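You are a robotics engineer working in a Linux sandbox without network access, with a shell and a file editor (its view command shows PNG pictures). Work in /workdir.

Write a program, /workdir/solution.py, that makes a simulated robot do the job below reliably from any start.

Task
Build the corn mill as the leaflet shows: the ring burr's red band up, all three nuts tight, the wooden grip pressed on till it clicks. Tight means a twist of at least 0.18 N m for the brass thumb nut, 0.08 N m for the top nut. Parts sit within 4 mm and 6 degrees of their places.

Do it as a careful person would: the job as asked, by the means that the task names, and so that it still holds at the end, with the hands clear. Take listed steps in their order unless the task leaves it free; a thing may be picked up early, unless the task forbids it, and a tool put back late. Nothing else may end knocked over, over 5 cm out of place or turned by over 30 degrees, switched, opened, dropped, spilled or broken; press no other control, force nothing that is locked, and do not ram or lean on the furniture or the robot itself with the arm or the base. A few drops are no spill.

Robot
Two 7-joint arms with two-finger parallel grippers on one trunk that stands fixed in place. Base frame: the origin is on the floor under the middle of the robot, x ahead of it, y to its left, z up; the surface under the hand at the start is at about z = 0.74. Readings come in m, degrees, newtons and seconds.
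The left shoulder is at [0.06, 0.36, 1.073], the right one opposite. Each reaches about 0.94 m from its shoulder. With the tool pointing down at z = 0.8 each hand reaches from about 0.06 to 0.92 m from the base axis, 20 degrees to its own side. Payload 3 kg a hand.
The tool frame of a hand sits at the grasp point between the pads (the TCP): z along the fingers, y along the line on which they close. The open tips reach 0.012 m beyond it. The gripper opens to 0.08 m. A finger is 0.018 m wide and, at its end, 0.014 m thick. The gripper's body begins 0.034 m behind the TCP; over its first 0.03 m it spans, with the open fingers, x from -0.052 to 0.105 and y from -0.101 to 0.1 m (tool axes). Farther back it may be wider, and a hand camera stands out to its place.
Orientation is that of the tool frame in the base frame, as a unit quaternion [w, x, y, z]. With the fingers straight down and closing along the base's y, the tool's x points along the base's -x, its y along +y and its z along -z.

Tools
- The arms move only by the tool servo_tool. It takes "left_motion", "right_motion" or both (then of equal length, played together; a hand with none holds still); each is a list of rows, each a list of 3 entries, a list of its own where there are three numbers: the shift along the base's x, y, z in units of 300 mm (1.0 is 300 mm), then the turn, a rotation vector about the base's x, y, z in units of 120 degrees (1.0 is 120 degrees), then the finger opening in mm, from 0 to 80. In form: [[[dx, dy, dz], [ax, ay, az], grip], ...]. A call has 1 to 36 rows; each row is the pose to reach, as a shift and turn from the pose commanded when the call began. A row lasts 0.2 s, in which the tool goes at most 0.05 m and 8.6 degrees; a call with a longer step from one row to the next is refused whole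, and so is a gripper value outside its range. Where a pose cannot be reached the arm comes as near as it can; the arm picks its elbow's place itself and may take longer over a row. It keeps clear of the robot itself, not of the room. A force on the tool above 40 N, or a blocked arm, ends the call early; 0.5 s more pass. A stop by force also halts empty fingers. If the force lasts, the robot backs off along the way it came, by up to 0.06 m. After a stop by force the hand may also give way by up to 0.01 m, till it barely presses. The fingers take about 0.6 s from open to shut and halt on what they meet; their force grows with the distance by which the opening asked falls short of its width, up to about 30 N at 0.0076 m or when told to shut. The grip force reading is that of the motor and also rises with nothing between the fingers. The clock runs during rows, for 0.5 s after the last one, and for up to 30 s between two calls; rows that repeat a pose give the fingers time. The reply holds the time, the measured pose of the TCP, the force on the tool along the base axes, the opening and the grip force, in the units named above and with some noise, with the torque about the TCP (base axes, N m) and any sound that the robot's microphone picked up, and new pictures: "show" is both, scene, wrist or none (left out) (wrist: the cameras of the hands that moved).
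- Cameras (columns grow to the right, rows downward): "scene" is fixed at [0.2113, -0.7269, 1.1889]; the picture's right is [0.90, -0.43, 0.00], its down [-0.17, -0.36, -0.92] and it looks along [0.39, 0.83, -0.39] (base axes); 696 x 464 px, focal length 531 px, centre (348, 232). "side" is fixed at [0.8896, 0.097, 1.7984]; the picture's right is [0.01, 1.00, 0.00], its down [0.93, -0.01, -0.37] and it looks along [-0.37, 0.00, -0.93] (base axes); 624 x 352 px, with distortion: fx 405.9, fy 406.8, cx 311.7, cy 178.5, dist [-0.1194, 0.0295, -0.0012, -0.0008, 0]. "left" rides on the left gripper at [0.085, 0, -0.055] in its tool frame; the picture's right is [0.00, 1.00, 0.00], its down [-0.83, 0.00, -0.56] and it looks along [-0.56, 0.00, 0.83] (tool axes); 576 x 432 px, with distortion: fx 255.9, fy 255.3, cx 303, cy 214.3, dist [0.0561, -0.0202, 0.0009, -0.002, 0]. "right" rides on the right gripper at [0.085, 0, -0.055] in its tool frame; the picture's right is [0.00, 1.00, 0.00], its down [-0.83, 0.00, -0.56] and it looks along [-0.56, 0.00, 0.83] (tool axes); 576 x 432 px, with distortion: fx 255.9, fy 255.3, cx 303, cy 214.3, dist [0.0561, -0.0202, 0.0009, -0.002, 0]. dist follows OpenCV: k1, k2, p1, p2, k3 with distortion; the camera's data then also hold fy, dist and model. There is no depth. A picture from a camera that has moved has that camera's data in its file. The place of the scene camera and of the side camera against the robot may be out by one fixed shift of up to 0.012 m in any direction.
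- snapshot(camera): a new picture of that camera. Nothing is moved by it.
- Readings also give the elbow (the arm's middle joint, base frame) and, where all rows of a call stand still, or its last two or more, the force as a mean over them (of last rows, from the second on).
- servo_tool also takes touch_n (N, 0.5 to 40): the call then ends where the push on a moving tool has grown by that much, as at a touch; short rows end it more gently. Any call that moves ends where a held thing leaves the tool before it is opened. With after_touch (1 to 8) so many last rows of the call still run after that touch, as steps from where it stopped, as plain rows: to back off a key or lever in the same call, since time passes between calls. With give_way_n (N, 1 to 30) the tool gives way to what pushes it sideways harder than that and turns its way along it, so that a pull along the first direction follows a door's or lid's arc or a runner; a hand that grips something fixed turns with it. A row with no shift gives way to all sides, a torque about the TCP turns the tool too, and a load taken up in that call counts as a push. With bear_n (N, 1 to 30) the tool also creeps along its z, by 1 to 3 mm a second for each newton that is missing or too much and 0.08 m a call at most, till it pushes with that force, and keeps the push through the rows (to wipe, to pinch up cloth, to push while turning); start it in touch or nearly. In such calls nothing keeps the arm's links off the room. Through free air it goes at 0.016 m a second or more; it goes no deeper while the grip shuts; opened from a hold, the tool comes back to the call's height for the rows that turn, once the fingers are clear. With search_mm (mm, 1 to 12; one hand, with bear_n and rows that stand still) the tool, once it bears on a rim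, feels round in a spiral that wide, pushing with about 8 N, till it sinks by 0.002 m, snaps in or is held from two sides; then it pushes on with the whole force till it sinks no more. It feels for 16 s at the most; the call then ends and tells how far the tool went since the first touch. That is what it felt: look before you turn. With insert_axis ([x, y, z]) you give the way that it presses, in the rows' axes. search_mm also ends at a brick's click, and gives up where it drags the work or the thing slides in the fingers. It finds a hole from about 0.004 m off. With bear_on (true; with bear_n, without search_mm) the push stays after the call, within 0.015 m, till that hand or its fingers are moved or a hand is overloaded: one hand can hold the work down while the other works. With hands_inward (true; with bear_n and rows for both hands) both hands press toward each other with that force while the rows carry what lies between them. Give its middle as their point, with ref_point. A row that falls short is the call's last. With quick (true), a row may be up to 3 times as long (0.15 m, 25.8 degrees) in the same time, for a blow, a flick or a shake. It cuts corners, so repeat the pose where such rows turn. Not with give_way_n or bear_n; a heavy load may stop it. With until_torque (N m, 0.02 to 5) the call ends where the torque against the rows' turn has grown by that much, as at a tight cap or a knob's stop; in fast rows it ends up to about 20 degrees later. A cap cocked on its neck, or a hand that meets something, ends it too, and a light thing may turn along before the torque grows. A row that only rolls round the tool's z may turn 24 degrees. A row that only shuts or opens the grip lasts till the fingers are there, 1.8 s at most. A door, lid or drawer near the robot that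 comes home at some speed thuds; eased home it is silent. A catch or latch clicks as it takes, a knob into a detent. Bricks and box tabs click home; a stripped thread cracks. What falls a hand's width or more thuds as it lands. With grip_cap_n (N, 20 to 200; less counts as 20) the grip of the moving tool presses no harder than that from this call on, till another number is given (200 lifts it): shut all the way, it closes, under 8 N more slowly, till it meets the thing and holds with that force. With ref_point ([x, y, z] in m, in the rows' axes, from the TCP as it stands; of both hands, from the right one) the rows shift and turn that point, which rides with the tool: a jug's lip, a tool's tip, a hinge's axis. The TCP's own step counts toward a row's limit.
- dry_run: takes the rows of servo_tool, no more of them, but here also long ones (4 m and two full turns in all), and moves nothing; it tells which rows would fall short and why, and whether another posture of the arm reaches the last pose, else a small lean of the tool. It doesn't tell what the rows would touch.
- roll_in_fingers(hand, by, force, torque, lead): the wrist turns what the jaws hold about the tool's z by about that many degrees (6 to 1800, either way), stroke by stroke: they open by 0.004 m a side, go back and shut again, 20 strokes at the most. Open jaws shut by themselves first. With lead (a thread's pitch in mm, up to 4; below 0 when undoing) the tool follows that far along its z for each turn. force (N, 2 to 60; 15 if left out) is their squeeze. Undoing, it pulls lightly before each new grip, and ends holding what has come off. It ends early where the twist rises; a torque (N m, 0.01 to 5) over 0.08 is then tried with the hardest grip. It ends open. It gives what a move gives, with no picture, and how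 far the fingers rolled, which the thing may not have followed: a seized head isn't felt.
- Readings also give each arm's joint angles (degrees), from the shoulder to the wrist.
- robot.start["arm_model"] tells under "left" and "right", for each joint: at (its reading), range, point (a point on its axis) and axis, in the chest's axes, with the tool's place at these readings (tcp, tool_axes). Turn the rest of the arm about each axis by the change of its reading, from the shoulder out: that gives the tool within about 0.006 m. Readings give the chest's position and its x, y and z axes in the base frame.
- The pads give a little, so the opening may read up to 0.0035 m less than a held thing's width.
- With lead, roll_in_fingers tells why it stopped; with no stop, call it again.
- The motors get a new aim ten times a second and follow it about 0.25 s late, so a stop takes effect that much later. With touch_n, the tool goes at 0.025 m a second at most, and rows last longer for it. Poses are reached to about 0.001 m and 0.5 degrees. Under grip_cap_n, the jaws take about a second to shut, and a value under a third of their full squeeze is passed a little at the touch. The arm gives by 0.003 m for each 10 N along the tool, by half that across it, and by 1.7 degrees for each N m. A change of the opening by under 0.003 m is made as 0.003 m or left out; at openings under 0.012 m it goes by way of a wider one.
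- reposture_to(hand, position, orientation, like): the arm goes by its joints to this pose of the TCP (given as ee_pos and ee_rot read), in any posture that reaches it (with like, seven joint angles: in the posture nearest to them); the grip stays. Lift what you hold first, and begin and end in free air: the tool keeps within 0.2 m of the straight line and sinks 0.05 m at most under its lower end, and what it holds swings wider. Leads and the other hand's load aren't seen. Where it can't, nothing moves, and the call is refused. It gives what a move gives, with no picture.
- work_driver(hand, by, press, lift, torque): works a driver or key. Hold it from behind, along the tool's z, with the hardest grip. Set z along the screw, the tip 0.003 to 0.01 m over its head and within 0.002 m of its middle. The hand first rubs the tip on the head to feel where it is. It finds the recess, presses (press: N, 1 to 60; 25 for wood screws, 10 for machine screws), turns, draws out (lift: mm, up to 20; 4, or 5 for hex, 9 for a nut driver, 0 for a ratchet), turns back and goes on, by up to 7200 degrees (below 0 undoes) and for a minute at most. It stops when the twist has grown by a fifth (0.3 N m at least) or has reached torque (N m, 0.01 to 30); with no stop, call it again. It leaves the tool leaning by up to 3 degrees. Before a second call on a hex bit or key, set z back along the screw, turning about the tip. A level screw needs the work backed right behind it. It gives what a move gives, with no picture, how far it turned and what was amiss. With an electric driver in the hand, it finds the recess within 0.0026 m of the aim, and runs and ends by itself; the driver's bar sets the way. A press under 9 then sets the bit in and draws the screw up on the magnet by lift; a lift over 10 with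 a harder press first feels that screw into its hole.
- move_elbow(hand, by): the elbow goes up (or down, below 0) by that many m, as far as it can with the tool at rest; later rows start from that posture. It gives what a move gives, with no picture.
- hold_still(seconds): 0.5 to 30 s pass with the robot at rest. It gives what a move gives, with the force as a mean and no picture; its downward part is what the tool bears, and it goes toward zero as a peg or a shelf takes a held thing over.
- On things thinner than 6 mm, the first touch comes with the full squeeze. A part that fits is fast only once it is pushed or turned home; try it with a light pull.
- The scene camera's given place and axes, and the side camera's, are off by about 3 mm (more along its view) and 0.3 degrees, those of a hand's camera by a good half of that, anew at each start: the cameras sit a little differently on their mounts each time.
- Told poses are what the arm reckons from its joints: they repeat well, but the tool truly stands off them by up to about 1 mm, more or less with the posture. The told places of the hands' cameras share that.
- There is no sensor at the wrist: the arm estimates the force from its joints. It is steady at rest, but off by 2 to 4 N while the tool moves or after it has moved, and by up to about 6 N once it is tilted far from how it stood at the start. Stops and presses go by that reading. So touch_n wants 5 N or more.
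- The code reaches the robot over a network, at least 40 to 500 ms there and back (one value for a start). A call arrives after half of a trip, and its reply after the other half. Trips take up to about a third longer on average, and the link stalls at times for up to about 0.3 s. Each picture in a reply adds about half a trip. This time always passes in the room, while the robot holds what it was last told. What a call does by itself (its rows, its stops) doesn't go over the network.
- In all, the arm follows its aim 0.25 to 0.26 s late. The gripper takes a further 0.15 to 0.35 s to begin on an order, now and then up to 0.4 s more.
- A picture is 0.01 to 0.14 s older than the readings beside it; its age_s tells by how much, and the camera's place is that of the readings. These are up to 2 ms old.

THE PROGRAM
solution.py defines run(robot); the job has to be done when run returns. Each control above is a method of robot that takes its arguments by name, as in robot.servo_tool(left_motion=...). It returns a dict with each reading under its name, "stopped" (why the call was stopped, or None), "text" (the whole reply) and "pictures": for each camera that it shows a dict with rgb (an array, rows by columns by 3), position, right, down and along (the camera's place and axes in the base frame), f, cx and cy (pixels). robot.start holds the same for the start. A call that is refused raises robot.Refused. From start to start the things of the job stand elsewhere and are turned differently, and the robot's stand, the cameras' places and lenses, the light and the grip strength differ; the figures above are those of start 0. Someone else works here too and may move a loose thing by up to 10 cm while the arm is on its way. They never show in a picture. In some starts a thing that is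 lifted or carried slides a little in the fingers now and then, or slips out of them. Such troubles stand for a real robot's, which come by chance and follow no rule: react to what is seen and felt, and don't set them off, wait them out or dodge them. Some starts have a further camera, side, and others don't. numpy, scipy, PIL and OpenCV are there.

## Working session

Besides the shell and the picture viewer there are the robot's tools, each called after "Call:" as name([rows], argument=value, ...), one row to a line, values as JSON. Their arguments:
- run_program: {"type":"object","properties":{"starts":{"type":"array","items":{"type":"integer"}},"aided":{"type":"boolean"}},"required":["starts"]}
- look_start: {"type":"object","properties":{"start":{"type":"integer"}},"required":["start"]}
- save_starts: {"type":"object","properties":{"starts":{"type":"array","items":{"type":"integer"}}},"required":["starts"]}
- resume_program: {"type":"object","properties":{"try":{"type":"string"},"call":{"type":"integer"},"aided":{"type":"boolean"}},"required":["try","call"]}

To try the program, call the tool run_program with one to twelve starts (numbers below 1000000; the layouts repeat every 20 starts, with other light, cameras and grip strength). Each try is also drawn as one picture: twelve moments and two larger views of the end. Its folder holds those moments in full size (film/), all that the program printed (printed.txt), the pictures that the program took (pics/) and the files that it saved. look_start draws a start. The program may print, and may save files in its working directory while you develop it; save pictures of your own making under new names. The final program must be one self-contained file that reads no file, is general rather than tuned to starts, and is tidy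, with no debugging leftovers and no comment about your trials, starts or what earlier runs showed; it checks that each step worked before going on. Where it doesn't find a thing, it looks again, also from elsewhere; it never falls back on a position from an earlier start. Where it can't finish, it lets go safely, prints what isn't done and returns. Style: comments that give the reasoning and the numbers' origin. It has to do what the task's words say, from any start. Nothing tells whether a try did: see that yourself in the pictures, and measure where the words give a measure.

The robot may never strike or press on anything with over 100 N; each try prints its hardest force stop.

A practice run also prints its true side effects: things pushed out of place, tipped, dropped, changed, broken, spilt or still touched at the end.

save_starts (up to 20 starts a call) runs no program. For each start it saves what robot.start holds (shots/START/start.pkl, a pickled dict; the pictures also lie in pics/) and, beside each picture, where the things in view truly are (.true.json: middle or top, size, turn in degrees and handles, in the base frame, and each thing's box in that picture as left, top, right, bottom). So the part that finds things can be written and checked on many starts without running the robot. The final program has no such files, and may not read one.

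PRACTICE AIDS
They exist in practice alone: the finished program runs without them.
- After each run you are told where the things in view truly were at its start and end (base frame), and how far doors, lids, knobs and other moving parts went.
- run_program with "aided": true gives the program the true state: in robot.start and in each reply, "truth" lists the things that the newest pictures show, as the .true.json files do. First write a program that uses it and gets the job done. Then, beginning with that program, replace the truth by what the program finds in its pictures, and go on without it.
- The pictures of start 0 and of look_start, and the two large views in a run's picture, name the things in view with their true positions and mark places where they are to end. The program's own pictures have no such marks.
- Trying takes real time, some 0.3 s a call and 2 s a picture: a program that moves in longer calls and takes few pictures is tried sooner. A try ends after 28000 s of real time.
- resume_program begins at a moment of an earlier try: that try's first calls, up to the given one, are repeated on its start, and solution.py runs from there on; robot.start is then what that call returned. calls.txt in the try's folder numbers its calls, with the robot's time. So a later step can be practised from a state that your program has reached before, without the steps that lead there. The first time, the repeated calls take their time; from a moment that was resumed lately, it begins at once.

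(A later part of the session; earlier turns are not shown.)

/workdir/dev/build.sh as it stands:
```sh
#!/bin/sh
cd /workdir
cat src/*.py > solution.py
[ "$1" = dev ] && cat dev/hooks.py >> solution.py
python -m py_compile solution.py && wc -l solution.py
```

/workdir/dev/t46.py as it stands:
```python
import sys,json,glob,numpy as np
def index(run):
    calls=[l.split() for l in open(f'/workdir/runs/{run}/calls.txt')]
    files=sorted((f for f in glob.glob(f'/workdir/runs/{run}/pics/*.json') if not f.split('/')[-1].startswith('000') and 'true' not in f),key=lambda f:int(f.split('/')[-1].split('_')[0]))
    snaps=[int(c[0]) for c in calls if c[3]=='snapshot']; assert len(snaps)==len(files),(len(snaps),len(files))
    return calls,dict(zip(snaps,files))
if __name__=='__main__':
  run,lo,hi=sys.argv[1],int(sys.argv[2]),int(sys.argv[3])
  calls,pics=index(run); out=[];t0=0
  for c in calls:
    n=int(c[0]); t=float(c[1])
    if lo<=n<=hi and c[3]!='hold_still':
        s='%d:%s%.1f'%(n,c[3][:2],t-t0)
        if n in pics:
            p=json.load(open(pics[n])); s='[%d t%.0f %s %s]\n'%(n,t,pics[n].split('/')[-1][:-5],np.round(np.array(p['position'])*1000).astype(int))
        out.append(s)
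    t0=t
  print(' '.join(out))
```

View /workdir/v/a.png

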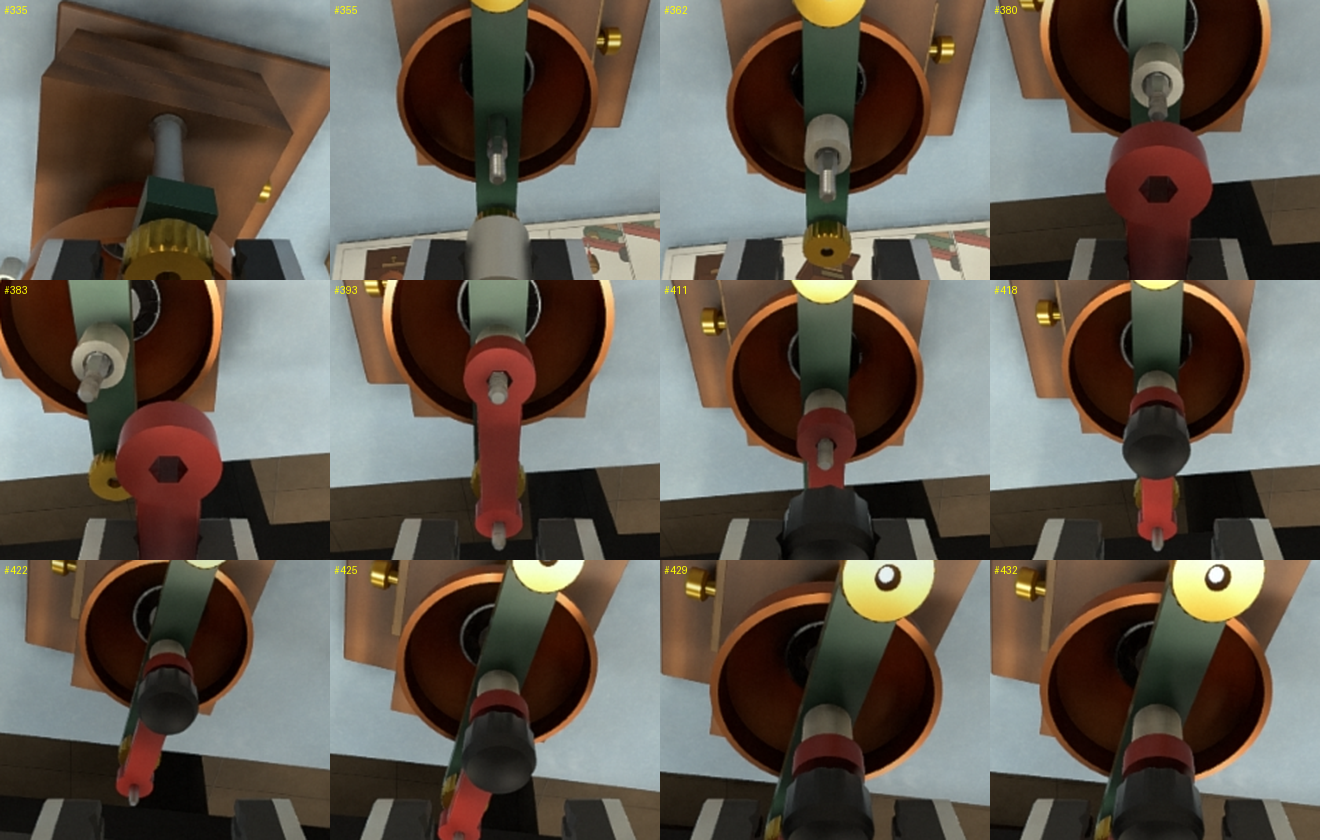

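```bash
cd /workdir/dev && python t46.py 054_start426 20 130; echo; for r in 054_start433 053_start414; do echo $r; head -3 ../runs/$r/calls.txt; python t46.py $r 440 700 | sed 's/\[[^]]*\]/|/g' | tr -d '\n' | sed 's/ [0-9]*:se/ /g' | fold -w 200; echo; done; echo 413; python t46.py 053_start413 440 700 | sed 's/\[[^]]*\]/|/g' | tr -d '\n' | sed 's/ [0-9]*:se/ /g' | fold -w 200
```

```text
20:re2.5 [22 t41 027_right [347 119 908]]
 23:se2.6 [25 t45 031_right [347 118 875]]
 26:se2.6 27:se1.2 28:se2.0 [30 t52 037_right [347 117 848]]
 31:se2.2 32:se1.9 33:se6.7 34:re4.0 35:se1.6 36:se3.1 [38 t73 048_right [ 272  -52 1066]]
 39:re3.9 40:se1.1 41:se3.2 [43 t83 055_right [199 102 988]]
 44:re4.2 45:re3.5 46:se1.1 47:se3.1 [49 t96 063_right [377 176 989]]
 50:re3.2 51:se1.2 52:se3.1 [54 t105 069_right [428 -24 939]]
 55:se14.9 56:re2.6 57:re2.4 58:re2.5 59:re2.3 [61 t132 078_left [347 115 907]]
 62:se2.6 [64 t136 082_left [346 115 875]]
 65:se2.2 66:se2.1 67:se2.0 [69 t143 088_left [344 116 847]]
 70:se2.2 71:re2.7 72:re2.8 [74 t153 094_left [346 -66 917]]
 75:se3.4 [77 t158 097_left [352 -66 871]]
 78:se2.6 79:se3.4 80:se1.5 81:se1.6 82:re2.4 83:re1.2 84:se1.5 [86 t173 108_left [351 -66 905]]
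 87:se4.3 88:se4.1 89:se1.9 90:se1.0 91:se1.5 [93 t187 116_left [396 -64 904]]
 94:se3.8 95:re1.9 96:re1.8 [98 t196 122_left [510 205 975]]
 99:se2.6 [101 t200 125_left [507 204 944]]
 102:se2.3 103:se1.1 104:se2.0 105:se1.7 106:re2.0 107:re1.3 [109 t212 134_left [ 477   13 1020]]
 110:se3.4 111:se1.0 112:se2.4 113:se1.8 114:se1.7 [116 t224 142_left [ 476   12 1024]]
 117:se6.2 118:re3.3 119:re2.4 120:re2.9 121:re3.0 122:re1.1 [124 t244 152_right [564   3 931]]
 125:se3.4 [127 t249 155_right [564   6 898]]
 128:se2.3 129:se1.3 130:se1.6

054_start433
1 1.1 s servo_tool
2 2.7 s reposture_to
3 3.7 s servo_tool
440:se1.2 2.5 |] 1.5 |] 2.2 0.9 2.6 1.0 1.4 2.5 1.2 1.0 2.5 1.0 1.2 2.6 1.3 1.0 2.6 1.0 1.3 2.6 |] 1.3 |] 2.0 0.9 2.6 1.0 1.2 2.5 |] 1.5 |] 2.3 1.0 2.6 1.7 1.9 2.6 |] 1.5 |] 2.0 0.9 2.6 1.0 1.1 2.7 |]
 1.3 |] 2.0 1.0 2.6 0.9 1.2 2.6 |] 1.3 |] 2.2 0.8 1.3 1.0 1.0 1.0 0.9 1.0 1.0 1.0 1.0 2.4 0.9 1.0 1.0 0.9 1.0 1.0 1.4 1.7 |] 1.5 |] 2.0 0.8 1.4 0.9 1.0 1.0 0.9 1.0 1.0 0.9 1.0 2.4 1.0 0.9 1.0 1.0 0.9 
1.0 1.8 1.8 |] 1.3 |] 2.0 0.8 1.4 0.9 1.0 1.0 1.0 0.9 1.0 1.0 1.0 2.3 1.0 1.0 0.9 1.0 1.0 1.0 0.9 1.4 1.8 |] 1.5 |] 2.1 0.8 1.4 0.9 1.0 1.0 0.9 1.0 1.0 1.0 2.3 1.0 1.0 1.0 0.9 1.0 1.4 1.8 |] 1.5 |] 2.
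3 |] 2.3 1.4 0.8 1.4 0.9 1.0 1.0 0.9 1.0 1.0 1.0 0.9 2.4 1.0 0.9 1.0 1.0 0.9 1.0 1.7 2.0 1.7 |] 1.3 |] 2.3 |] 2.3 1.4 6.3 649:re1.0 |] 2.4 |] 2.1 1.1 |] 1.3 |] 2.3 |] 2.4 1.4 2.7 1.4 2.5 |] 1.3 |] 2.1
 1.2 1.2 1.2 |] 1.3 |] 2.1 0.8 1.2 0.8 |] 1.3 |] 2.1 3.6 695:re1.3 696:re1.2 |] 2.3
053_start414
1 1.0 s servo_tool
2 2.8 s reposture_to
3 3.8 s servo_tool
440:se1.4 1.0 2.6 1.0 1.2 2.6 |] 1.5 |] 1.9 1.0 2.6 1.0 1.9 2.7 1.4 1.1 2.6 1.0 1.4 2.6 1.4 1.0 2.6 1.0 1.4 2.6 |] 1.3 |] 1.9 1.0 2.6 1.0 1.4 2.6 |] 1.3 |] 2.0 1.0 2.7 1.0 1.2 2.6 |] 1.3 |] 2.1 1.0 2.
8 1.0 1.2 2.6 |] 1.2 |] 2.2 1.0 2.6 1.0 1.9 2.7 |] 1.4 |] 2.1 0.8 1.4 1.0 1.0 1.0 0.9 1.1 0.9 1.0 2.4 1.0 1.1 0.9 1.0 1.0 1.0 1.0 1.4 1.8 |] 1.3 |] 2.4 |] 2.4 1.4 0.9 1.2 1.0 1.0 1.0 1.0 1.0 1.0 1.0 1
.0 2.6 1.0 1.0 1.0 1.0 1.0 1.0 1.1 1.8 |] 1.3 |] 2.2 0.8 1.4 1.0 1.0 1.0 1.0 1.0 1.0 1.0 1.0 1.0 2.4 1.0 1.0 1.0 1.0 1.0 0.9 1.0 1.0 1.4 1.8 |] 1.5 |] 2.1 6.8 602:re1.6 |] 2.5 |] 2.1 1.0 |] 1.3 |] 2.1
 2.6 1.6 2.6 |] 1.5 |] 1.9 1.6 1.4 1.6 |] 1.4 |] 2.1 0.8 1.2 0.8 |] 1.3 |] 2.3 3.6 644:re2.3 645:re1.4 |] 2.2 |] 2.0 0.9 2.2 |] 1.6 657:re1.3 658:re1.3 |] 2.7 0.8 1.7 1.1 1.4 |] 3.3 669:re0.9 |] 2.5 |
] 2.3 0.9 1.6 3.6 1.0 1.0 1.0 1.4 1.4 |] 686:re3.1 687:re2.2
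413
440:se2.2 1.0 2.7 1.1 1.4 2.7 1.5 1.2 2.8 1.0 1.5 2.7 1.5 1.0 2.7 1.1 1.4 2.7 |] 1.4 |] 2.2 1.1 2.7 1.0 1.5 2.7 1.4 1.1 2.7 1.0 1.5 2.7 1.2 1.1 2.7 1.0 1.3 2.6 |] 1.4 |] 2.2 1.0 2.7 1.8 2.0 2.7 1.5 1.
1 2.6 1.1 1.4 2.8 1.5 1.1 2.6 1.1 1.5 2.6 |] 1.3 |] 2.2 1.1 2.6 1.1 1.5 2.6 |] 1.4 |] 2.1 0.9 1.4 1.1 1.1 1.0 1.1 1.1 1.0 1.1 1.1 1.0 2.5 1.1 1.0 1.1 1.1 1.0 1.1 1.1 1.4 1.9 |] 1.4 |] 2.3 0.9 1.4 1.1 
1.1 1.0 1.1 1.1 1.0 1.1 1.1 1.0 2.5 1.1 1.1 1.1 1.0 1.1 1.1 1.0 1.5 1.9 |] 1.4 |] 2.3 0.8 1.3 1.1 1.0 1.1 1.1 1.0 1.2 1.1 1.0 2.5 1.1 1.0 1.1 1.1 1.1 1.0 1.3 1.8 |] 1.4 |] 2.2 6.5 601:re1.2 |] 2.6 |] 
2.1 1.1 |] 1.5 |] 2.2 0.9 1.4 1.0 |] 1.4 |] 2.1 3.5 625:re1.5 626:re1.4 |] 2.3 |] 2.0 1.1 1.5 |] 1.9 638:re1.2 639:re2.5 |] 3.7 0.8 1.7 1.5 1.4 |] 3.3 650:re1.0 |] 2.6 |] 2.2 1.1 1.5 3.6 1.1 1.1 1.0 1
.3 1.5 |] 667:re3.2 668:re2.6
```

View /workdir/runs/054_start426/film.png

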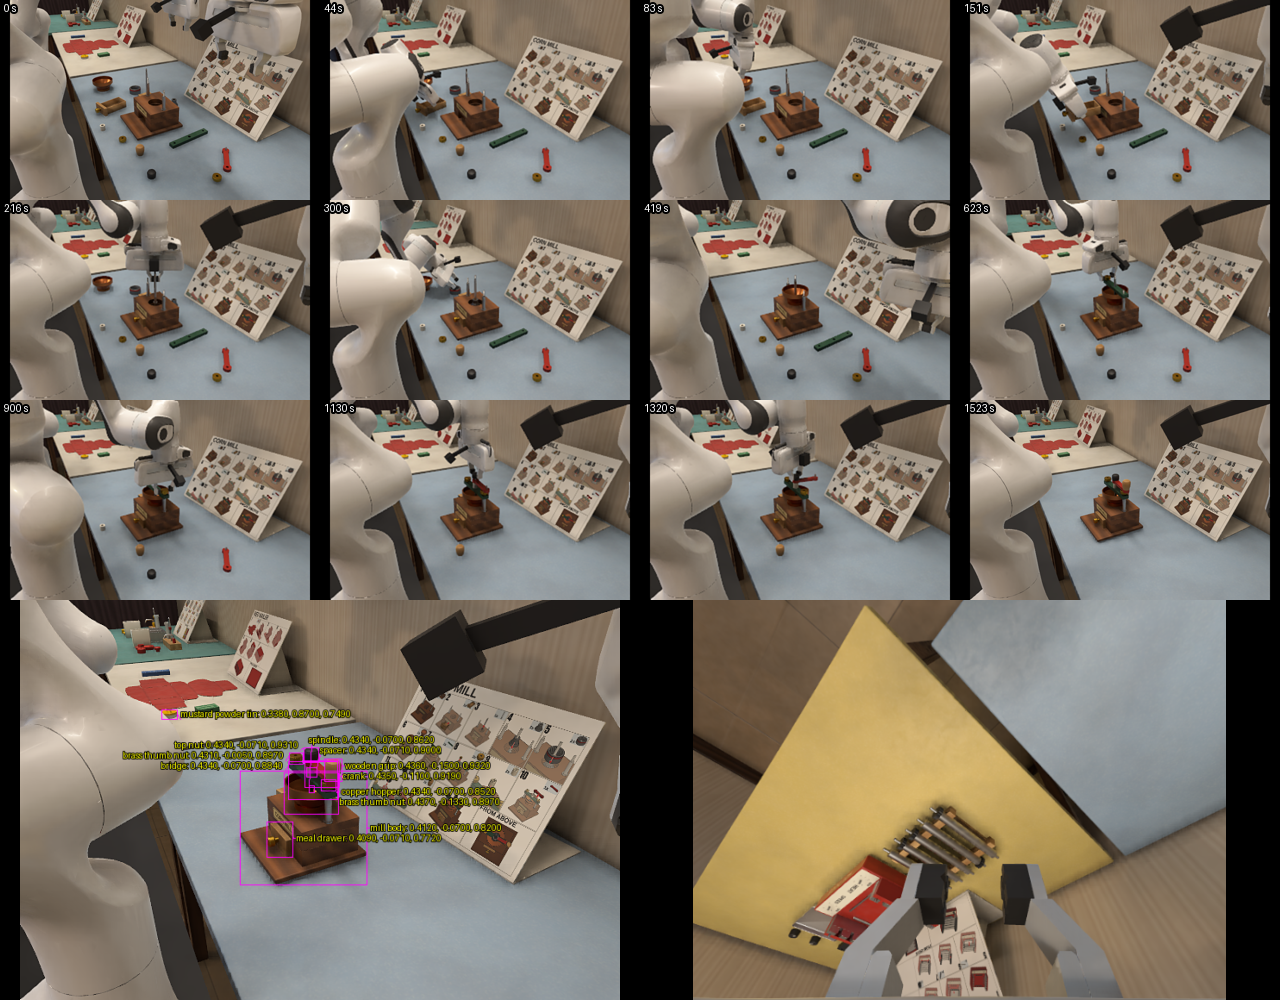

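```bash
cd /workdir && diff -r src dev/src_053 && cmp solution.py dev/solution_053.py && grep -n "slips.txt\|flips.txt\|last.txt" dev/hooks.py; tail -32 dev/hooks.py; cat dev/nut.py; dev/build.sh dev
```

```text
125:        job = Job(robot); last = int(open('/workdir/dev/last.txt').read()) if os.path.exists('/workdir/dev/last.txt') else 99
_examine = Eyes.examine
def examine(self, thing, place, pictures):
    t0 = time.process_time(); DEV['supports'] = []; _examine(self, thing, place, pictures)
    note('      examine', place / MM, versus(thing), 'fell', thing.fell, DEV['supports'], '(%.0fs)' % (time.process_time() - t0))
Eyes.examine = examine

def run(robot):
    robot = Spy(robot); first = 0
    if robot.start['t'] > 1:
        spec = open('/workdir/dev/resume.txt').read().split()
        state = pickle.load(open('/workdir/runs/%s/state_%s.pkl' % tuple(spec[:2]), 'rb'))
        job = thaw(state['job'], robot); job.planner.missed = []; first = state['step']; DEV['n'] = int(spec[1]); last = int(spec[2]) if len(spec) > 2 else 99
        job.arms[0].readings.update(robot.start)
    else:
        job = Job(robot); last = int(open('/workdir/dev/last.txt').read()) if os.path.exists('/workdir/dev/last.txt') else 99
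        with open('log.pkl', 'ab') as f: pickle.dump(dict(n=0, where='start', start={k: v for k, v in robot.start.items()}), f)
    DEV['job'] = job; DEV['truth'] = robot.start.get('truth', [])
    if first and any(t.lost for t in job.things):
        for t in job.things: t.fell = t.fell or t.lost and bool(t.holds)
        job.recover()
    steps = list(job.steps())
    for number, (name, step) in list(enumerate(steps))[first:last + 1]:
        note('==== STEP %d %s at call %d cpu %.0f' % (number, name, DEV['n'], time.process_time()))
        DEV['step'] = number
        pickle.dump(dict(job=freeze(job), step=number), open('state_%d.pkl' % DEV['n'], 'wb'))
        if trouble := job.attempt(step):
            print(f"Stopped, as {trouble}. Not done: {', '.join(name for name, _ in steps[number:])}.")
            break
    else:
        print("The mill is built.")
    job.clear_hands()
    note('==== END cpu %.0f' % time.process_time())
import sys; from re2 import *
for run in sys.argv[1:]:
    prev=None; out=[]; first=None
    for n,e in log(run).items():
        T={t['name']:t for t in e['truth'] or []}
        ref='spindle' if 'spindle' in T else 'cone burr'
        if 'top nut' in T and ref in T and 0.9<T['top nut']['centre'][2]<0.94:
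            r=wrap(T['top nut']['yaw']-T[ref]['yaw'])
            if first is None: first=(r,ref)
            r=(n,T['top nut']['yaw'],2160-wrap(r-first[0]))
            if prev is None or r[1:]!=prev[1:]: out.append('#%d:%.0f'%(n,r[2]))
            prev=r
    print(run,first,' '.join(out))
2526 solution.py
```

Call:
run_program(starts=[414,433,426,421,422,424,425,427,428,437], aided=true)

```text
start 414: the program ran to its end; ended at 1427 s after 734 calls; force stops 1, the hardest at 40 N; side effects: none; picture: runs/055_start414/film.png
truly, at the start (base frame, m): mill body middle [0.43, 0.033, 0.82], turned -90.0 degrees; meal drawer middle [0.611, 0.332, 0.758], turned 95.0 degrees; spindle middle [0.492, 0.185, 0.818], turned -70.0 degrees; cone burr middle [0.246, -0.014, 0.754], turned -139.0 degrees; ring burr middle [0.444, 0.371, 0.754], turned -102.0 degrees; copper hopper middle [0.275, 0.424, 0.765], turned 83.0 degrees; bridge middle [0.588, -0.212, 0.746], turned 98.0 degrees; spacer middle [0.499, -0.185, 0.75], turned 40.0 degrees; crank middle [0.429, -0.185, 0.751], turned 103.0 degrees; brass thumb nut middle [0.569, -0.04, 0.747], turned 157.0 degrees; brass thumb nut middle [0.497, -0.301, 0.747], turned -104.0 degrees; top nut middle [0.354, -0.163, 0.75], turned 56.0 degrees; wooden grip middle [0.362, -0.218, 0.756], turned 80.0 degrees; mill leaflet middle [0.741, -0.023, 0.873], turned -91.0 degrees; peg block middle [0.492, 0.185, 0.75], turned -70.0 degrees
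truly, at the end (base frame, m): mill body middle [0.429, 0.032, 0.82], turned -90.0 degrees; meal drawer middle [0.427, 0.033, 0.772], turned -90.0 degrees; spindle middle [0.451, 0.032, 0.862], turned -161.0 degrees; cone burr middle [0.452, 0.032, 0.823], turned 138.0 degrees; ring burr middle [0.451, 0.032, 0.821], turned -102.0 degrees; copper hopper middle [0.451, 0.033, 0.852], turned 19.0 degrees; bridge middle [0.451, 0.032, 0.884], turned -90.0 degrees; spacer middle [0.451, 0.031, 0.9], turned -136.0 degrees; crank middle [0.451, -0.008, 0.919], turned -90.0 degrees; brass thumb nut middle [0.451, 0.097, 0.897], turned -14.0 degrees; brass thumb nut middle [0.452, -0.031, 0.897], turned -75.0 degrees; top nut middle [0.45, 0.031, 0.931], turned 60.0 degrees; wooden grip middle [0.451, -0.048, 0.932], turned 80.0 degrees
#732 The mill is built.

start 433: the program ran to its end; ended at 1273 s after 681 calls; force stops 0; side effects: none; picture: runs/055_start433/film.png
truly, at the start (base frame, m): mill body middle [0.529, -0.036, 0.82], turned -108.0 degrees; meal drawer middle [0.518, 0.176, 0.758], turned -68.0 degrees; spindle middle [0.682, 0.155, 0.818], turned -113.0 degrees; cone burr middle [0.7, 0.072, 0.754], turned -159.0 degrees; ring burr middle [0.738, 0.256, 0.754], turned -87.0 degrees; copper hopper middle [0.549, 0.311, 0.765], turned -73.0 degrees; bridge middle [0.71, -0.065, 0.746], turned 69.0 degrees; spacer middle [0.606, -0.185, 0.75], turned 77.0 degrees; crank middle [0.589, -0.309, 0.751], turned -117.0 degrees; brass thumb nut middle [0.415, -0.292, 0.747], turned -21.0 degrees; brass thumb nut middle [0.543, -0.185, 0.747], turned 136.0 degrees; top nut middle [0.457, -0.189, 0.75], turned -147.0 degrees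; wooden grip middle [0.604, -0.407, 0.756], turned -65.0 degrees; peg block middle [0.682, 0.155, 0.75], turned -113.0 degrees
truly, at the end (base frame, m): mill body middle [0.529, -0.036, 0.82], turned -108.0 degrees; meal drawer middle [0.526, -0.035, 0.772], turned -108.0 degrees; spindle middle [0.55, -0.043, 0.862], turned -178.0 degrees; cone burr middle [0.55, -0.043, 0.823], turned -71.0 degrees; ring burr middle [0.55, -0.043, 0.821], turned 165.0 degrees; copper hopper middle [0.549, -0.043, 0.852], turned 175.0 degrees; bridge middle [0.55, -0.042, 0.884], turned 72.0 degrees; spacer middle [0.55, -0.043, 0.9], turned 33.0 degrees; crank middle [0.539, -0.081, 0.919], turned -107.0 degrees; brass thumb nut middle [0.57, 0.018, 0.897], turned 169.0 degrees; brass thumb nut middle [0.531, -0.104, 0.897], turned 157.0 degrees; top nut middle [0.551, -0.043, 0.931], turned -76.0 degrees; wooden grip middle [0.527, -0.118, 0.932], turned 38.0 degrees
#678 The mill is built.

start 426: the program ran to its end; ended at 1430 s after 671 calls; force stops 0; side effects: none; picture: runs/055_start426/film.png
truly, at the start (base frame, m): mill body middle [0.414, -0.063, 0.82], turned -88.0 degrees; meal drawer middle [0.302, 0.105, 0.758], turned -73.0 degrees; spindle middle [0.48, 0.124, 0.818], turned -79.0 degrees; cone burr middle [0.564, 0.021, 0.754], turned -174.0 degrees; ring burr middle [0.456, 0.213, 0.754], turned -105.0 degrees; copper hopper middle [0.328, 0.324, 0.765], turned -146.0 degrees; bridge middle [0.493, -0.219, 0.746], turned 8.0 degrees; spacer middle [0.236, -0.03, 0.75], turned -76.0 degrees; crank middle [0.538, -0.362, 0.751], turned 54.0 degrees; brass thumb nut middle [0.462, -0.413, 0.747], turned -109.0 degrees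; brass thumb nut middle [0.28, -0.13, 0.747], turned 107.0 degrees; top nut middle [0.303, -0.322, 0.75], turned 100.0 degrees; wooden grip middle [0.31, -0.217, 0.756], turned -175.0 degrees; mill leaflet middle [0.766, -0.117, 0.873], turned -85.0 degrees; peg block middle [0.48, 0.124, 0.75], turned -79.0 degrees
truly, at the end (base frame, m): mill body middle [0.412, -0.062, 0.82], turned -87.0 degrees; meal drawer middle [0.409, -0.062, 0.772], turned -87.0 degrees; spindle middle [0.433, -0.061, 0.862], turned -100.0 degrees; cone burr middle [0.433, -0.061, 0.823], turned 81.0 degrees; ring burr middle [0.434, -0.06, 0.821], turned 107.0 degrees; copper hopper middle [0.434, -0.06, 0.852], turned -69.0 degrees; bridge middle [0.433, -0.061, 0.884], turned -87.0 degrees; spacer middle [0.432, -0.061, 0.9], turned 153.0 degrees; crank middle [0.432, -0.101, 0.919], turned -89.0 degrees; brass thumb nut middle [0.437, -0.125, 0.897], turned 36.0 degrees; brass thumb nut middle [0.431, 0.003, 0.897], turned -89.0 degrees; top nut middle [0.431, -0.062, 0.931], turned 28.0 degrees; wooden grip middle [0.432, -0.141, 0.932], turned 172.0 degrees; mustard powder tin middle [0.338, 0.87, 0.749], turned -90.0 degrees
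#669 The mill is built.

start 421: the program ran to its end; ended at 1242 s after 661 calls; force stops 0; side effects: none; picture: runs/055_start421/film.png
truly, at the start (base frame, m): mill body middle [0.458, 0.007, 0.82], turned -91.0 degrees; meal drawer middle [0.293, 0.251, 0.758], turned 83.0 degrees; spindle middle [0.486, 0.219, 0.818], turned -90.0 degrees; cone burr middle [0.424, 0.468, 0.754], turned 38.0 degrees; ring burr middle [0.581, 0.278, 0.754], turned 139.0 degrees; copper hopper middle [0.293, 0.437, 0.765], turned 152.0 degrees; bridge middle [0.529, -0.229, 0.746], turned 9.0 degrees; spacer middle [0.53, 0.142, 0.75], turned -107.0 degrees; crank middle [0.296, 0.033, 0.751], turned 138.0 degrees; brass thumb nut middle [0.315, -0.11, 0.747], turned -178.0 degrees; brass thumb nut middle [0.309, 0.127, 0.747], turned 132.0 degrees; top nut middle [0.609, -0.16, 0.75], turned 163.0 degrees; wooden grip middle [0.404, -0.208, 0.756], turned -22.0 degrees; peg block middle [0.486, 0.219, 0.75], turned -90.0 degrees; mill leaflet middle [0.764, 0.002, 0.873], turned -85.0 degrees
truly, at the end (base frame, m): mill body middle [0.458, 0.006, 0.82], turned -91.0 degrees; meal drawer middle [0.455, 0.007, 0.772], turned -91.0 degrees; spindle middle [0.48, 0.006, 0.862], turned -101.0 degrees; cone burr middle [0.48, 0.006, 0.823], turned 20.0 degrees; ring burr middle [0.481, 0.006, 0.821], turned 97.0 degrees; copper hopper middle [0.48, 0.006, 0.852], turned 88.0 degrees; bridge middle [0.48, 0.007, 0.884], turned 88.0 degrees; spacer middle [0.48, 0.006, 0.9], turned -164.0 degrees; crank middle [0.479, -0.033, 0.919], turned -91.0 degrees; brass thumb nut middle [0.479, -0.058, 0.897], turned 108.0 degrees; brass thumb nut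 middle [0.482, 0.07, 0.897], turned -11.0 degrees; top nut middle [0.48, 0.006, 0.931], turned 137.0 degrees; wooden grip middle [0.479, -0.073, 0.932], turned 10.0 degrees
#659 The mill is built.

start 422: the program ran to its end; ended at 1515 s after 740 calls; force stops 0; side effects: none; picture: runs/055_start422/film.png
truly, at the start (base frame, m): mill body middle [0.406, -0.009, 0.82], turned -91.0 degrees; meal drawer middle [0.339, 0.179, 0.758], turned -71.0 degrees; spindle middle [0.496, 0.136, 0.818], turned -97.0 degrees; cone burr middle [0.504, 0.263, 0.754], turned 67.0 degrees; ring burr middle [0.56, 0.339, 0.754], turned -98.0 degrees; copper hopper middle [0.379, 0.322, 0.765], turned 179.0 degrees; bridge middle [0.57, -0.27, 0.746], turned -148.0 degrees; spacer middle [0.231, -0.155, 0.75], turned -178.0 degrees; crank middle [0.392, -0.173, 0.751], turned -179.0 degrees; brass thumb nut middle [0.454, -0.264, 0.747], turned 28.0 degrees; brass thumb nut middle [0.242, -0.05, 0.747], turned -37.0 degrees; top nut middle [0.283, -0.285, 0.75], turned 64.0 degrees; wooden grip middle [0.385, -0.237, 0.756], turned 137.0 degrees; peg block middle [0.496, 0.136, 0.75], turned -97.0 degrees; mill leaflet middle [0.715, 0.036, 0.873], turned -108.0 degrees
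truly, at the end (base frame, m): mill body middle [0.404, -0.009, 0.82], turned -92.0 degrees; meal drawer middle [0.402, -0.009, 0.772], turned -92.0 degrees; spindle middle [0.427, -0.01, 0.862], turned -162.0 degrees; cone burr middle [0.427, -0.01, 0.823], turned 79.0 degrees; ring burr middle [0.427, -0.01, 0.821], turned -100.0 degrees; copper hopper middle [0.428, -0.009, 0.852], turned -121.0 degrees; bridge middle [0.426, -0.01, 0.884], turned -92.0 degrees; spacer middle [0.426, -0.01, 0.9], turned 104.0 degrees; crank middle [0.425, -0.05, 0.919], turned -91.0 degrees; brass thumb nut middle [0.429, 0.054, 0.897], turned -130.0 degrees; brass thumb nut middle [0.425, -0.074, 0.897], turned 0.0 degrees; top nut middle [0.426, -0.01, 0.931], turned 75.0 degrees; wooden grip middle [0.424, -0.09, 0.932], turned 152.0 degrees
#738 The mill is built.

start 424: the program ran to its end; ended at 1684 s after 789 calls; force stops 0; side effects: none; picture: runs/055_start424/film.png
truly, at the start (base frame, m): mill body middle [0.458, 0.06, 0.82], turned -95.0 degrees; meal drawer middle [0.343, 0.338, 0.758], turned 85.0 degrees; spindle middle [0.539, 0.212, 0.818], turned -85.0 degrees; cone burr middle [0.454, 0.342, 0.754], turned 160.0 degrees; ring burr middle [0.591, 0.431, 0.754], turned -126.0 degrees; copper hopper middle [0.376, 0.498, 0.765], turned 122.0 degrees; bridge middle [0.677, -0.204, 0.746], turned -71.0 degrees; spacer middle [0.567, -0.157, 0.75], turned -114.0 degrees; crank middle [0.449, -0.181, 0.751], turned 88.0 degrees; brass thumb nut middle [0.278, 0.017, 0.747], turned -8.0 degrees; brass thumb nut middle [0.275, 0.114, 0.747], turned -51.0 degrees; top nut middle [0.293, -0.182, 0.75], turned -19.0 degrees; wooden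 grip middle [0.575, -0.096, 0.756], turned -176.0 degrees; peg block middle [0.539, 0.212, 0.75], turned -85.0 degrees; mill leaflet middle [0.745, 0.149, 0.873], turned -84.0 degrees
truly, at the end (base frame, m): mill body middle [0.458, 0.06, 0.82], turned -94.0 degrees; meal drawer middle [0.455, 0.06, 0.772], turned -94.0 degrees; spindle middle [0.48, 0.058, 0.862], turned -165.0 degrees; cone burr middle [0.48, 0.058, 0.823], turned 122.0 degrees; ring burr middle [0.48, 0.059, 0.821], turned -175.0 degrees; copper hopper middle [0.48, 0.059, 0.852], turned 165.0 degrees; bridge middle [0.479, 0.059, 0.884], turned -94.0 degrees; spacer middle [0.48, 0.058, 0.9], turned 97.0 degrees; crank middle [0.476, 0.019, 0.919], turned -95.0 degrees; brass thumb nut middle [0.485, 0.122, 0.897], turned -119.0 degrees; brass thumb nut middle [0.475, -0.006, 0.897], turned -1.0 degrees; top nut middle [0.48, 0.058, 0.931], turned -39.0 degrees; wooden grip middle [0.473, -0.021, 0.932], turned -165.0 degrees; roller middle [0.518, -0.74, 0.763], turned 0.0 degrees
#30 Trouble: the drawer slipped out of the fingers.
#218 Trouble: the bridge slipped out of the fingers.
#259 Trouble: the bridge slipped out of the fingers.
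#787 The mill is built.

start 425: the program ran to its end; ended at 6278 s after 2754 calls; force stops 0; side effects: none; picture: runs/055_start425/film.png
truly, at the start (base frame, m): mill body middle [0.412, 0.09, 0.82], turned -84.0 degrees; meal drawer middle [0.299, 0.245, 0.758], turned -92.0 degrees; spindle middle [0.472, 0.273, 0.818], turned -56.0 degrees; cone burr middle [0.56, 0.242, 0.754], turned -155.0 degrees; ring burr middle [0.418, 0.446, 0.754], turned -138.0 degrees; copper hopper middle [0.29, 0.432, 0.765], turned 96.0 degrees; bridge middle [0.568, 0.035, 0.746], turned -111.0 degrees; spacer middle [0.593, 0.177, 0.75], turned 83.0 degrees; crank middle [0.464, -0.076, 0.751], turned 97.0 degrees; brass thumb nut middle [0.264, 0.008, 0.747], turned -56.0 degrees; brass thumb nut middle [0.238, -0.083, 0.747], turned 141.0 degrees; top nut middle [0.365, -0.283, 0.75], turned -53.0 degrees; wooden grip middle [0.402, -0.193, 0.756], turned -77.0 degrees; peg block middle [0.472, 0.273, 0.75], turned -56.0 degrees; mill leaflet middle [0.736, 0.063, 0.873], turned -89.0 degrees
truly, at the end (base frame, m): mill body middle [0.412, 0.09, 0.82], turned -84.0 degrees; meal drawer middle [0.41, 0.09, 0.772], turned -84.0 degrees; spindle middle [0.435, 0.093, 0.862], turned -128.0 degrees; cone burr middle [0.435, 0.093, 0.822], turned 105.0 degrees; ring burr middle [0.435, 0.093, 0.821], turned -144.0 degrees; copper hopper middle [0.435, 0.094, 0.852], turned 39.0 degrees; bridge middle [0.436, 0.092, 0.884], turned -84.0 degrees; spacer middle [0.593, 0.177, 0.75], turned 83.0 degrees; crank middle [0.464, -0.076, 0.751], turned 97.0 degrees; brass thumb nut middle [0.264, 0.008, 0.747], turned -56.0 degrees; brass thumb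 nut middle [0.187, -0.093, 0.053], turned 110.0 degrees; top nut middle [0.365, -0.283, 0.75], turned -53.0 degrees; wooden grip middle [0.402, -0.193, 0.756], turned -77.0 degrees; roller middle [0.518, -0.74, 0.763], turned 0.0 degrees
#127 Trouble: the spindle doesn't go down.
#208 Trouble: the ring burr isn't where it was.
#326 Trouble: the thumb nut slipped out of the fingers.
#868 Trouble: the thumb nut is nowhere to be seen.
#1089 Trouble: no hand gets at the thumb nut.
#1393 Trouble: no hand gets at the thumb nut.
#1892 Trouble: the thumb nut is nowhere to be seen.
#2080 Trouble: no hand gets at the thumb nut.
#2414 Trouble: no hand gets at the thumb nut.
#2750 Trouble: no hand gets at the thumb nut.
#2750 Stopped, as no hand gets at the thumb nut. Not done: put a thumb nut on, tighten that thumb nut, put a thumb nut on, tighten that thumb nut, fit the spacer, fit the crank, put the top nut on, tighten the top nut, point the crank along the bridge, put the grip on, press the grip home.

start 427: the program ran to its end; ended at 5078 s after 2218 calls; force stops 0; side effects: none; picture: runs/055_start427/film.png
truly, at the start (base frame, m): mill body middle [0.494, 0.071, 0.82], turned 1.0 degrees; meal drawer middle [0.566, 0.345, 0.758], turned 90.0 degrees; spindle middle [0.461, 0.219, 0.818], turned -96.0 degrees; cone burr middle [0.632, 0.254, 0.754], turned -106.0 degrees; ring burr middle [0.683, 0.414, 0.754], turned 103.0 degrees; copper hopper middle [0.389, 0.402, 0.765], turned 144.0 degrees; bridge middle [0.632, -0.154, 0.746], turned -50.0 degrees; spacer middle [0.473, -0.385, 0.75], turned -130.0 degrees; crank middle [0.508, -0.249, 0.751], turned -97.0 degrees; brass thumb nut middle [0.331, -0.049, 0.747], turned -38.0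 degrees; brass thumb nut middle [0.635, 0.068, 0.747], turned 164.0 degrees; top nut middle [0.499, -0.163, 0.75], turned -41.0 degrees; wooden grip middle [0.443, -0.057, 0.756], turned -1.0 degrees; peg block middle [0.461, 0.219, 0.75], turned -96.0 degrees; mill leaflet middle [0.873, 0.085, 0.873], turned -91.0 degrees
truly, at the end (base frame, m): mill body middle [0.493, 0.071, 0.82], turned 1.0 degrees; meal drawer middle [0.493, 0.069, 0.772], turned 1.0 degrees; spindle middle [0.493, 0.093, 0.862], turned -88.0 degrees; cone burr middle [0.493, 0.094, 0.823], turned -149.0 degrees; ring burr middle [0.493, 0.094, 0.821], turned 74.0 degrees; copper hopper middle [0.492, 0.095, 0.852], turned 144.0 degrees; bridge middle [0.492, 0.094, 0.884], turned 0.0 degrees; spacer middle [0.493, 0.093, 0.9], turned -100.0 degrees; crank middle [0.502, 0.113, 0.867], turned 29.0 degrees; brass thumb nut middle [0.556, 0.095, 0.897], turned 43.0 degrees; brass thumb nut middle [0.428, 0.092, 0.897], turned -121.0 degrees; top nut middle [0.499, -0.163, 0.75], turned -41.0 degrees; wooden grip middle [0.681, -0.04, 0.756], turned -47.0 degrees
#113 Trouble: the cone burr slipped out of the fingers.
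#438 Trouble: the crank doesn't show on the mill.
#742 Trouble: the crank is nowhere to be seen.
#1114 Trouble: the crank is nowhere to be seen.
#1376 Trouble: no hand gets at the crank.
#1377 Trouble: no hand gets at the crank.
#1596 Trouble: no hand gets at the crank.
#1919 Trouble: the crank is nowhere to be seen.
#2217 Trouble: the crank is nowhere to be seen.
#2217 Stopped, as the crank is nowhere to be seen. Not done: fit the crank, put the top nut on, tighten the top nut, point the crank along the bridge, put the grip on, press the grip home.

start 428: the program ran to its end; ended at 1628 s after 816 calls; force stops 0; side effects: none; picture: runs/055_start428/film.png
truly, at the start (base frame, m): mill body middle [0.421, -0.03, 0.82], turned -90.0 degrees; meal drawer middle [0.398, 0.16, 0.758], turned -148.0 degrees; spindle middle [0.54, 0.142, 0.818], turned -77.0 degrees; cone burr middle [0.576, 0.303, 0.754], turned -12.0 degrees; ring burr middle [0.646, 0.197, 0.754], turned -127.0 degrees; copper hopper middle [0.339, 0.347, 0.765], turned -45.0 degrees; bridge middle [0.361, -0.364, 0.746], turned -166.0 degrees; spacer middle [0.249, -0.163, 0.75], turned 112.0 degrees; crank middle [0.267, -0.035, 0.751], turned -41.0 degrees; brass thumb nut middle [0.345, -0.215, 0.747], turned 112.0 degrees; brass thumb nut middle [0.31, -0.278, 0.747], turned -167.0 degrees; top nut middle [0.446, -0.162, 0.75], turned -26.0 degrees; wooden grip middle [0.438, -0.235, 0.756], turned 88.0 degrees; peg block middle [0.54, 0.142, 0.75], turned -77.0 degrees; mill leaflet middle [0.689, -0.138, 0.873], turned -96.0 degrees
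truly, at the end (base frame, m): mill body middle [0.42, -0.031, 0.82], turned -91.0 degrees; meal drawer middle [0.418, -0.031, 0.772], turned -91.0 degrees; spindle middle [0.442, -0.03, 0.862], turned -160.0 degrees; cone burr middle [0.442, -0.031, 0.823], turned -34.0 degrees; ring burr middle [0.442, -0.031, 0.821], turned 63.0 degrees; copper hopper middle [0.443, -0.031, 0.852], turned -166.0 degrees; bridge middle [0.442, -0.03, 0.884], turned -91.0 degrees; spacer middle [0.443, -0.03, 0.9], turned 40.0 degrees; crank middle [0.441, -0.07, 0.919], turned -91.0 degrees; brass thumb nut middle [0.443, 0.033, 0.897], turned -14.0 degrees; brass thumb nut middle [0.442, -0.095, 0.897], turned -151.0 degrees; top nut middle [0.442, -0.03, 0.931], turned 34.0 degrees; wooden grip middle [0.441, -0.109, 0.932], turned 75.0 degrees
#153 Trouble: the ring burr slipped out of the fingers.
#222 Trouble: the hopper slipped out of the fingers.
#260 Trouble: the hopper slipped out of the fingers.
#813 The mill is built.

start 437: the program ran to its end; ended at 1253 s after 670 calls; force stops 0; side effects: none; picture: runs/055_start437/film.png
truly, at the start (base frame, m): mill body middle [0.525, 0.025, 0.82], turned -92.0 degrees; meal drawer middle [0.322, 0.108, 0.758], turned -107.0 degrees; spindle middle [0.447, 0.193, 0.818], turned -81.0 degrees; cone burr middle [0.46, 0.407, 0.754], turned -37.0 degrees; ring burr middle [0.63, 0.337, 0.754], turned -21.0 degrees; copper hopper middle [0.32, 0.348, 0.765], turned 69.0 degrees; bridge middle [0.479, -0.41, 0.746], turned 122.0 degrees; spacer middle [0.499, -0.156, 0.75], turned -58.0 degrees; crank middle [0.351, -0.424, 0.751], turned -16.0 degrees; brass thumb nut middle [0.234, -0.035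, 0.747], turned 36.0 degrees; brass thumb nut middle [0.301, -0.057, 0.747], turned -109.0 degrees; top nut middle [0.386, -0.056, 0.75], turned 0.0 degrees; wooden grip middle [0.26, -0.181, 0.756], turned 93.0 degrees; mill leaflet middle [0.755, 0.032, 0.873], turned -89.0 degrees; peg block middle [0.447, 0.193, 0.75], turned -81.0 degrees
truly, at the end (base frame, m): mill body middle [0.525, 0.025, 0.82], turned -92.0 degrees; meal drawer middle [0.523, 0.025, 0.772], turned -92.0 degrees; spindle middle [0.547, 0.024, 0.862], turned -164.0 degrees; cone burr middle [0.547, 0.024, 0.823], turned 84.0 degrees; ring burr middle [0.548, 0.024, 0.821], turned 126.0 degrees; copper hopper middle [0.548, 0.024, 0.852], turned -12.0 degrees; bridge middle [0.547, 0.025, 0.884], turned -92.0 degrees; spacer middle [0.546, 0.025, 0.9], turned -83.0 degrees; crank middle [0.543, -0.015, 0.919], turned -94.0 degrees; brass thumb nut middle [0.545, -0.04, 0.897], turned 166.0 degrees; brass thumb nut middle [0.55, 0.088, 0.897], turned 120.0 degrees; top nut middle [0.545, 0.024, 0.931], turned -19.0 degrees; wooden grip middle [0.54, -0.055, 0.932], turned 104.0 degrees
#668 The mill is built.
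```

```bash
cd /workdir && cp dev/solution_053.py solution.py && cmp solution.py runs/054_start456/solution.py && cmp solution.py runs/053_start411/solution.py && echo RESTORED && grep -c "notes.txt\|pickle\|open(" solution.py; echo; grep -a "passed its limit" runs/055_*/notes.txt | cut -c1-260; echo; grep -a -E "^#(41[0-9]|42[0-9]|43[0-8]) " runs/055_start427/notes.txt | grep -a -v snap | cut -c1-210; echo; grep -a -E "^#32[2-6] " runs/055_start425/notes.txt | cut -c1-260; echo; grep -a "PLAN" runs/055_start427/notes.txt | tail -8; cd dev; timeout 60 python nut.py 055_start414 055_start433 055_start426 055_start421 055_start422 055_start424 055_start428 055_start437 | awk '{print $1, $(NF-2), $(NF-1), $NF}'
```

```text
RESTORED
0

runs/055_start414/notes.txt:#208 t363 serv stack>fetch>set_aside>slide r p[278.6 136.6  24.2] yaw 97 lean 0 F[ 1.0 -0.4  1.9] w10.1 {'touch_n': 15} ['stops so far: 1, the hardest at 40 N', 'stopped in row 3 (right hand): the force on the tool passed its limit 

#410 t974 serv stack>thread>lower>sink>advance l p[ 28.0   4.2 199.5] yaw -2 lean 1 F[-0.1 -0.2  1.8] w15.5 {'touch_n': 6} ['stopped in row 2 (left hand): TOUCH']
#411 t991 serv stack>thread>lower l p[ 27.1   7.3 196.6] yaw -1 lean 3 F[ 1.8 -1.7 10.3] w15.5 {'bear_n': 9, 'search_mm': 4} ['the left tool went since the first touch: [-0.0012, 0.0034, -0.0024]']
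#412 t992 serv stack>thread>lower>unload>nudge l p[ 26.3   7.9 196.9] yaw -1 lean 3 F[ 3.1 -1.4  5.4] w15.5  
#413 t993 serv stack>thread>lower>unload>nudge l p[ 25.9   8.1 197.1] yaw -1 lean 3 F[ 2.3 -1.1  3.3] w15.5  
#414 t995 serv stack>thread>lower>sink>advance l p[ 25.9   8.2 197.1] yaw -1 lean 3 F[-0.4 -1.2  1.4] w15.5 {'touch_n': 6} ['stopped in row 2 (left hand): TOUCH']
#415 t996 serv stack>thread>lower>sink>advance l p[ 25.1   8.3 198.4] yaw -1 lean 3 F[ 0.4 -0.6  0.0] w15.5  
#416 t996 serv stack>thread>lower>sink>advance l p[ 26.5   8.2 193.3] yaw -1 lean 3 F[-2.8  1.0 -0.2] w15.5 {'touch_n': 6} 
#417 t998 serv stack>thread>turn_in_crank l p[ 24.9   8.7 196.3] yaw 0 lean 2 F[ 0.4  2.6 -1.1] w15.5  
#418 t999 serv stack>thread>turn_in_crank>sink>advance l p[ 25.5   9.1 187.3] yaw 0 lean 2 F[-1.4  2.1  1.3] w15.5 {'touch_n': 6} ['stopped in row 5 (left hand): TOUCH']
#419 t1000 serv stack>thread>turn_in_crank>sink>advance l p[ 25.0   9.0 189.7] yaw 0 lean 2 F[-1.1  1.6 -0.8] w15.5  
#420 t1002 serv stack>thread>turn_in_crank>sink>advance l p[ 26.3   9.4 186.2] yaw 0 lean 2 F[ 0.3 -0.2 -0.3] w15.5 {'touch_n': 6} ['stopped in row 3 (left hand): TOUCH']
#421 t1002 serv stack>thread>turn_in_crank l p[ 26.2   9.2 186.1] yaw 0 lean 2 F[0.0 1.9 0.6] w15.5  
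#422 t1004 serv stack>set_grip l p[ 25.9   8.2 186.2] yaw 1 lean 2 F[-0.9  0.6  0.9] w23.8  
#423 t1006 serv stack>retreat l p[ 25.6   8.6 231.2] yaw 1 lean 2 F[-2.1  1.5  0.5] w23.4  
#426 t1010 repo stack>check_seat>view>start>travel>reposture l p[ -9.9  -6.3 343.6] yaw 44 lean 10 F[-1.3  1.3  1.5] w23.4 q[ 30  -7   0 124  11  65  70]  
#427 t1012 serv stack>check_seat>view>set_grip l p[ -9.9  -6.3 343.7] yaw 44 lean 10 F[-1.3  1.3  1.5] w79.9  
#428 t1015 serv stack>check_seat>view>advance l p[ -9.8  -6.4 283.9] yaw 44 lean 10 F[-0.5  0.3  2.6] w79.9 {'touch_n': 6} 
#431 t1020 repo stack>check_seat>view>start>park>travel>reposture l p[ 32.0 350.0 351.4] yaw 43 lean 5 F[-1.4  0.6  0.1] w79.9 q[-11 -14  -1 131   5  65  30]  
#432 t1023 repo stack>check_seat>view>start>park>travel>reposture l p[-179.0  609.5  409.9] yaw 44 lean 0 F[-0.6 -0.8  1.2] w79.9 q[-52 -26  -2 133  -1  73  -9]  
#433 t1026 repo stack>check_seat>view>start>travel>reposture r p[  77.9 -508.8  390.4] yaw 44 lean 5 F[-2.0 -0.6  3.2] w25.9 q[ -6  -6  -2 117   5  70 -54]  
#434 t1028 repo stack>check_seat>view>start>travel>reposture r p[ 26.7 -34.0 333.8] yaw 134 lean 10 F[-2.4  0.7  2.5] w25.9 q[  40   13    0  101   11   67 -100]  
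#435 t1031 serv stack>check_seat>view>set_grip r p[ 27.2 -34.3 333.9] yaw 134 lean 10 F[-2.7  0.5  2.1] w79.9  
#436 t1034 serv stack>check_seat>view>advance r p[ 28.2 -33.5 273.8] yaw 134 lean 10 F[-2.4  0.1  3.0] w79.9 {'touch_n': 6} 

#322 t646 serv stack>fetch>take>pinch>surround l p[ 155.6 -213.4   17.0] yaw -21 lean 0 F[ 0.7 -0.6 -0.3] w38.7  
#323 t647 serv stack>fetch>take>pinch>set_grip l p[ 155.5 -213.1   16.9] yaw -21 lean 0 F[ 0.5 -0.6 -0.2] w24.7  
#325 t648 snap stack>fetch>take>look l p[ 155.5 -213.1   16.9] yaw -21 lean 0 F[ 0.6 -0.5 -0.2] w24.7  ['taken']
#326 t651 serv stack>fetch>take l p[ 155.5 -213.5   77.2] yaw -21 lean 0 F[ 0.1 -0.4 -0.2] w0.0  ['stopped in row 4 (left hand): the held thing left the tool; the commanded pose is now the measured one']

  PLAN hopper left hold 2 cost 3.7
  PLAN bridge right hold 0 cost 3.9
  PLAN thumb nut right hold 0 cost 2.4
  PLAN thumb nut left hold 0 cost 0.2
  PLAN thumb nut left hold 0 cost 0.1
  PLAN thumb nut left hold 0 cost 0.1
  PLAN spacer right hold 0 cost 3.3
  PLAN crank left hold 0 cost 0.4
055_start414 #684:2160 #713:2160 #732:2160
055_start433 #630:2160 #660:2159 #678:2159
055_start426 #607:2160 #651:2160 #669:2160
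055_start421 #612:2159 #641:2159 #659:2159
055_start422 #691:2160 #720:2159 #738:2160
055_start424 #738:2160 #769:2160 #787:2161
055_start428 #765:2160 #794:2161 #813:2160
055_start437 #619:2160 #650:2159 #668:2159
```

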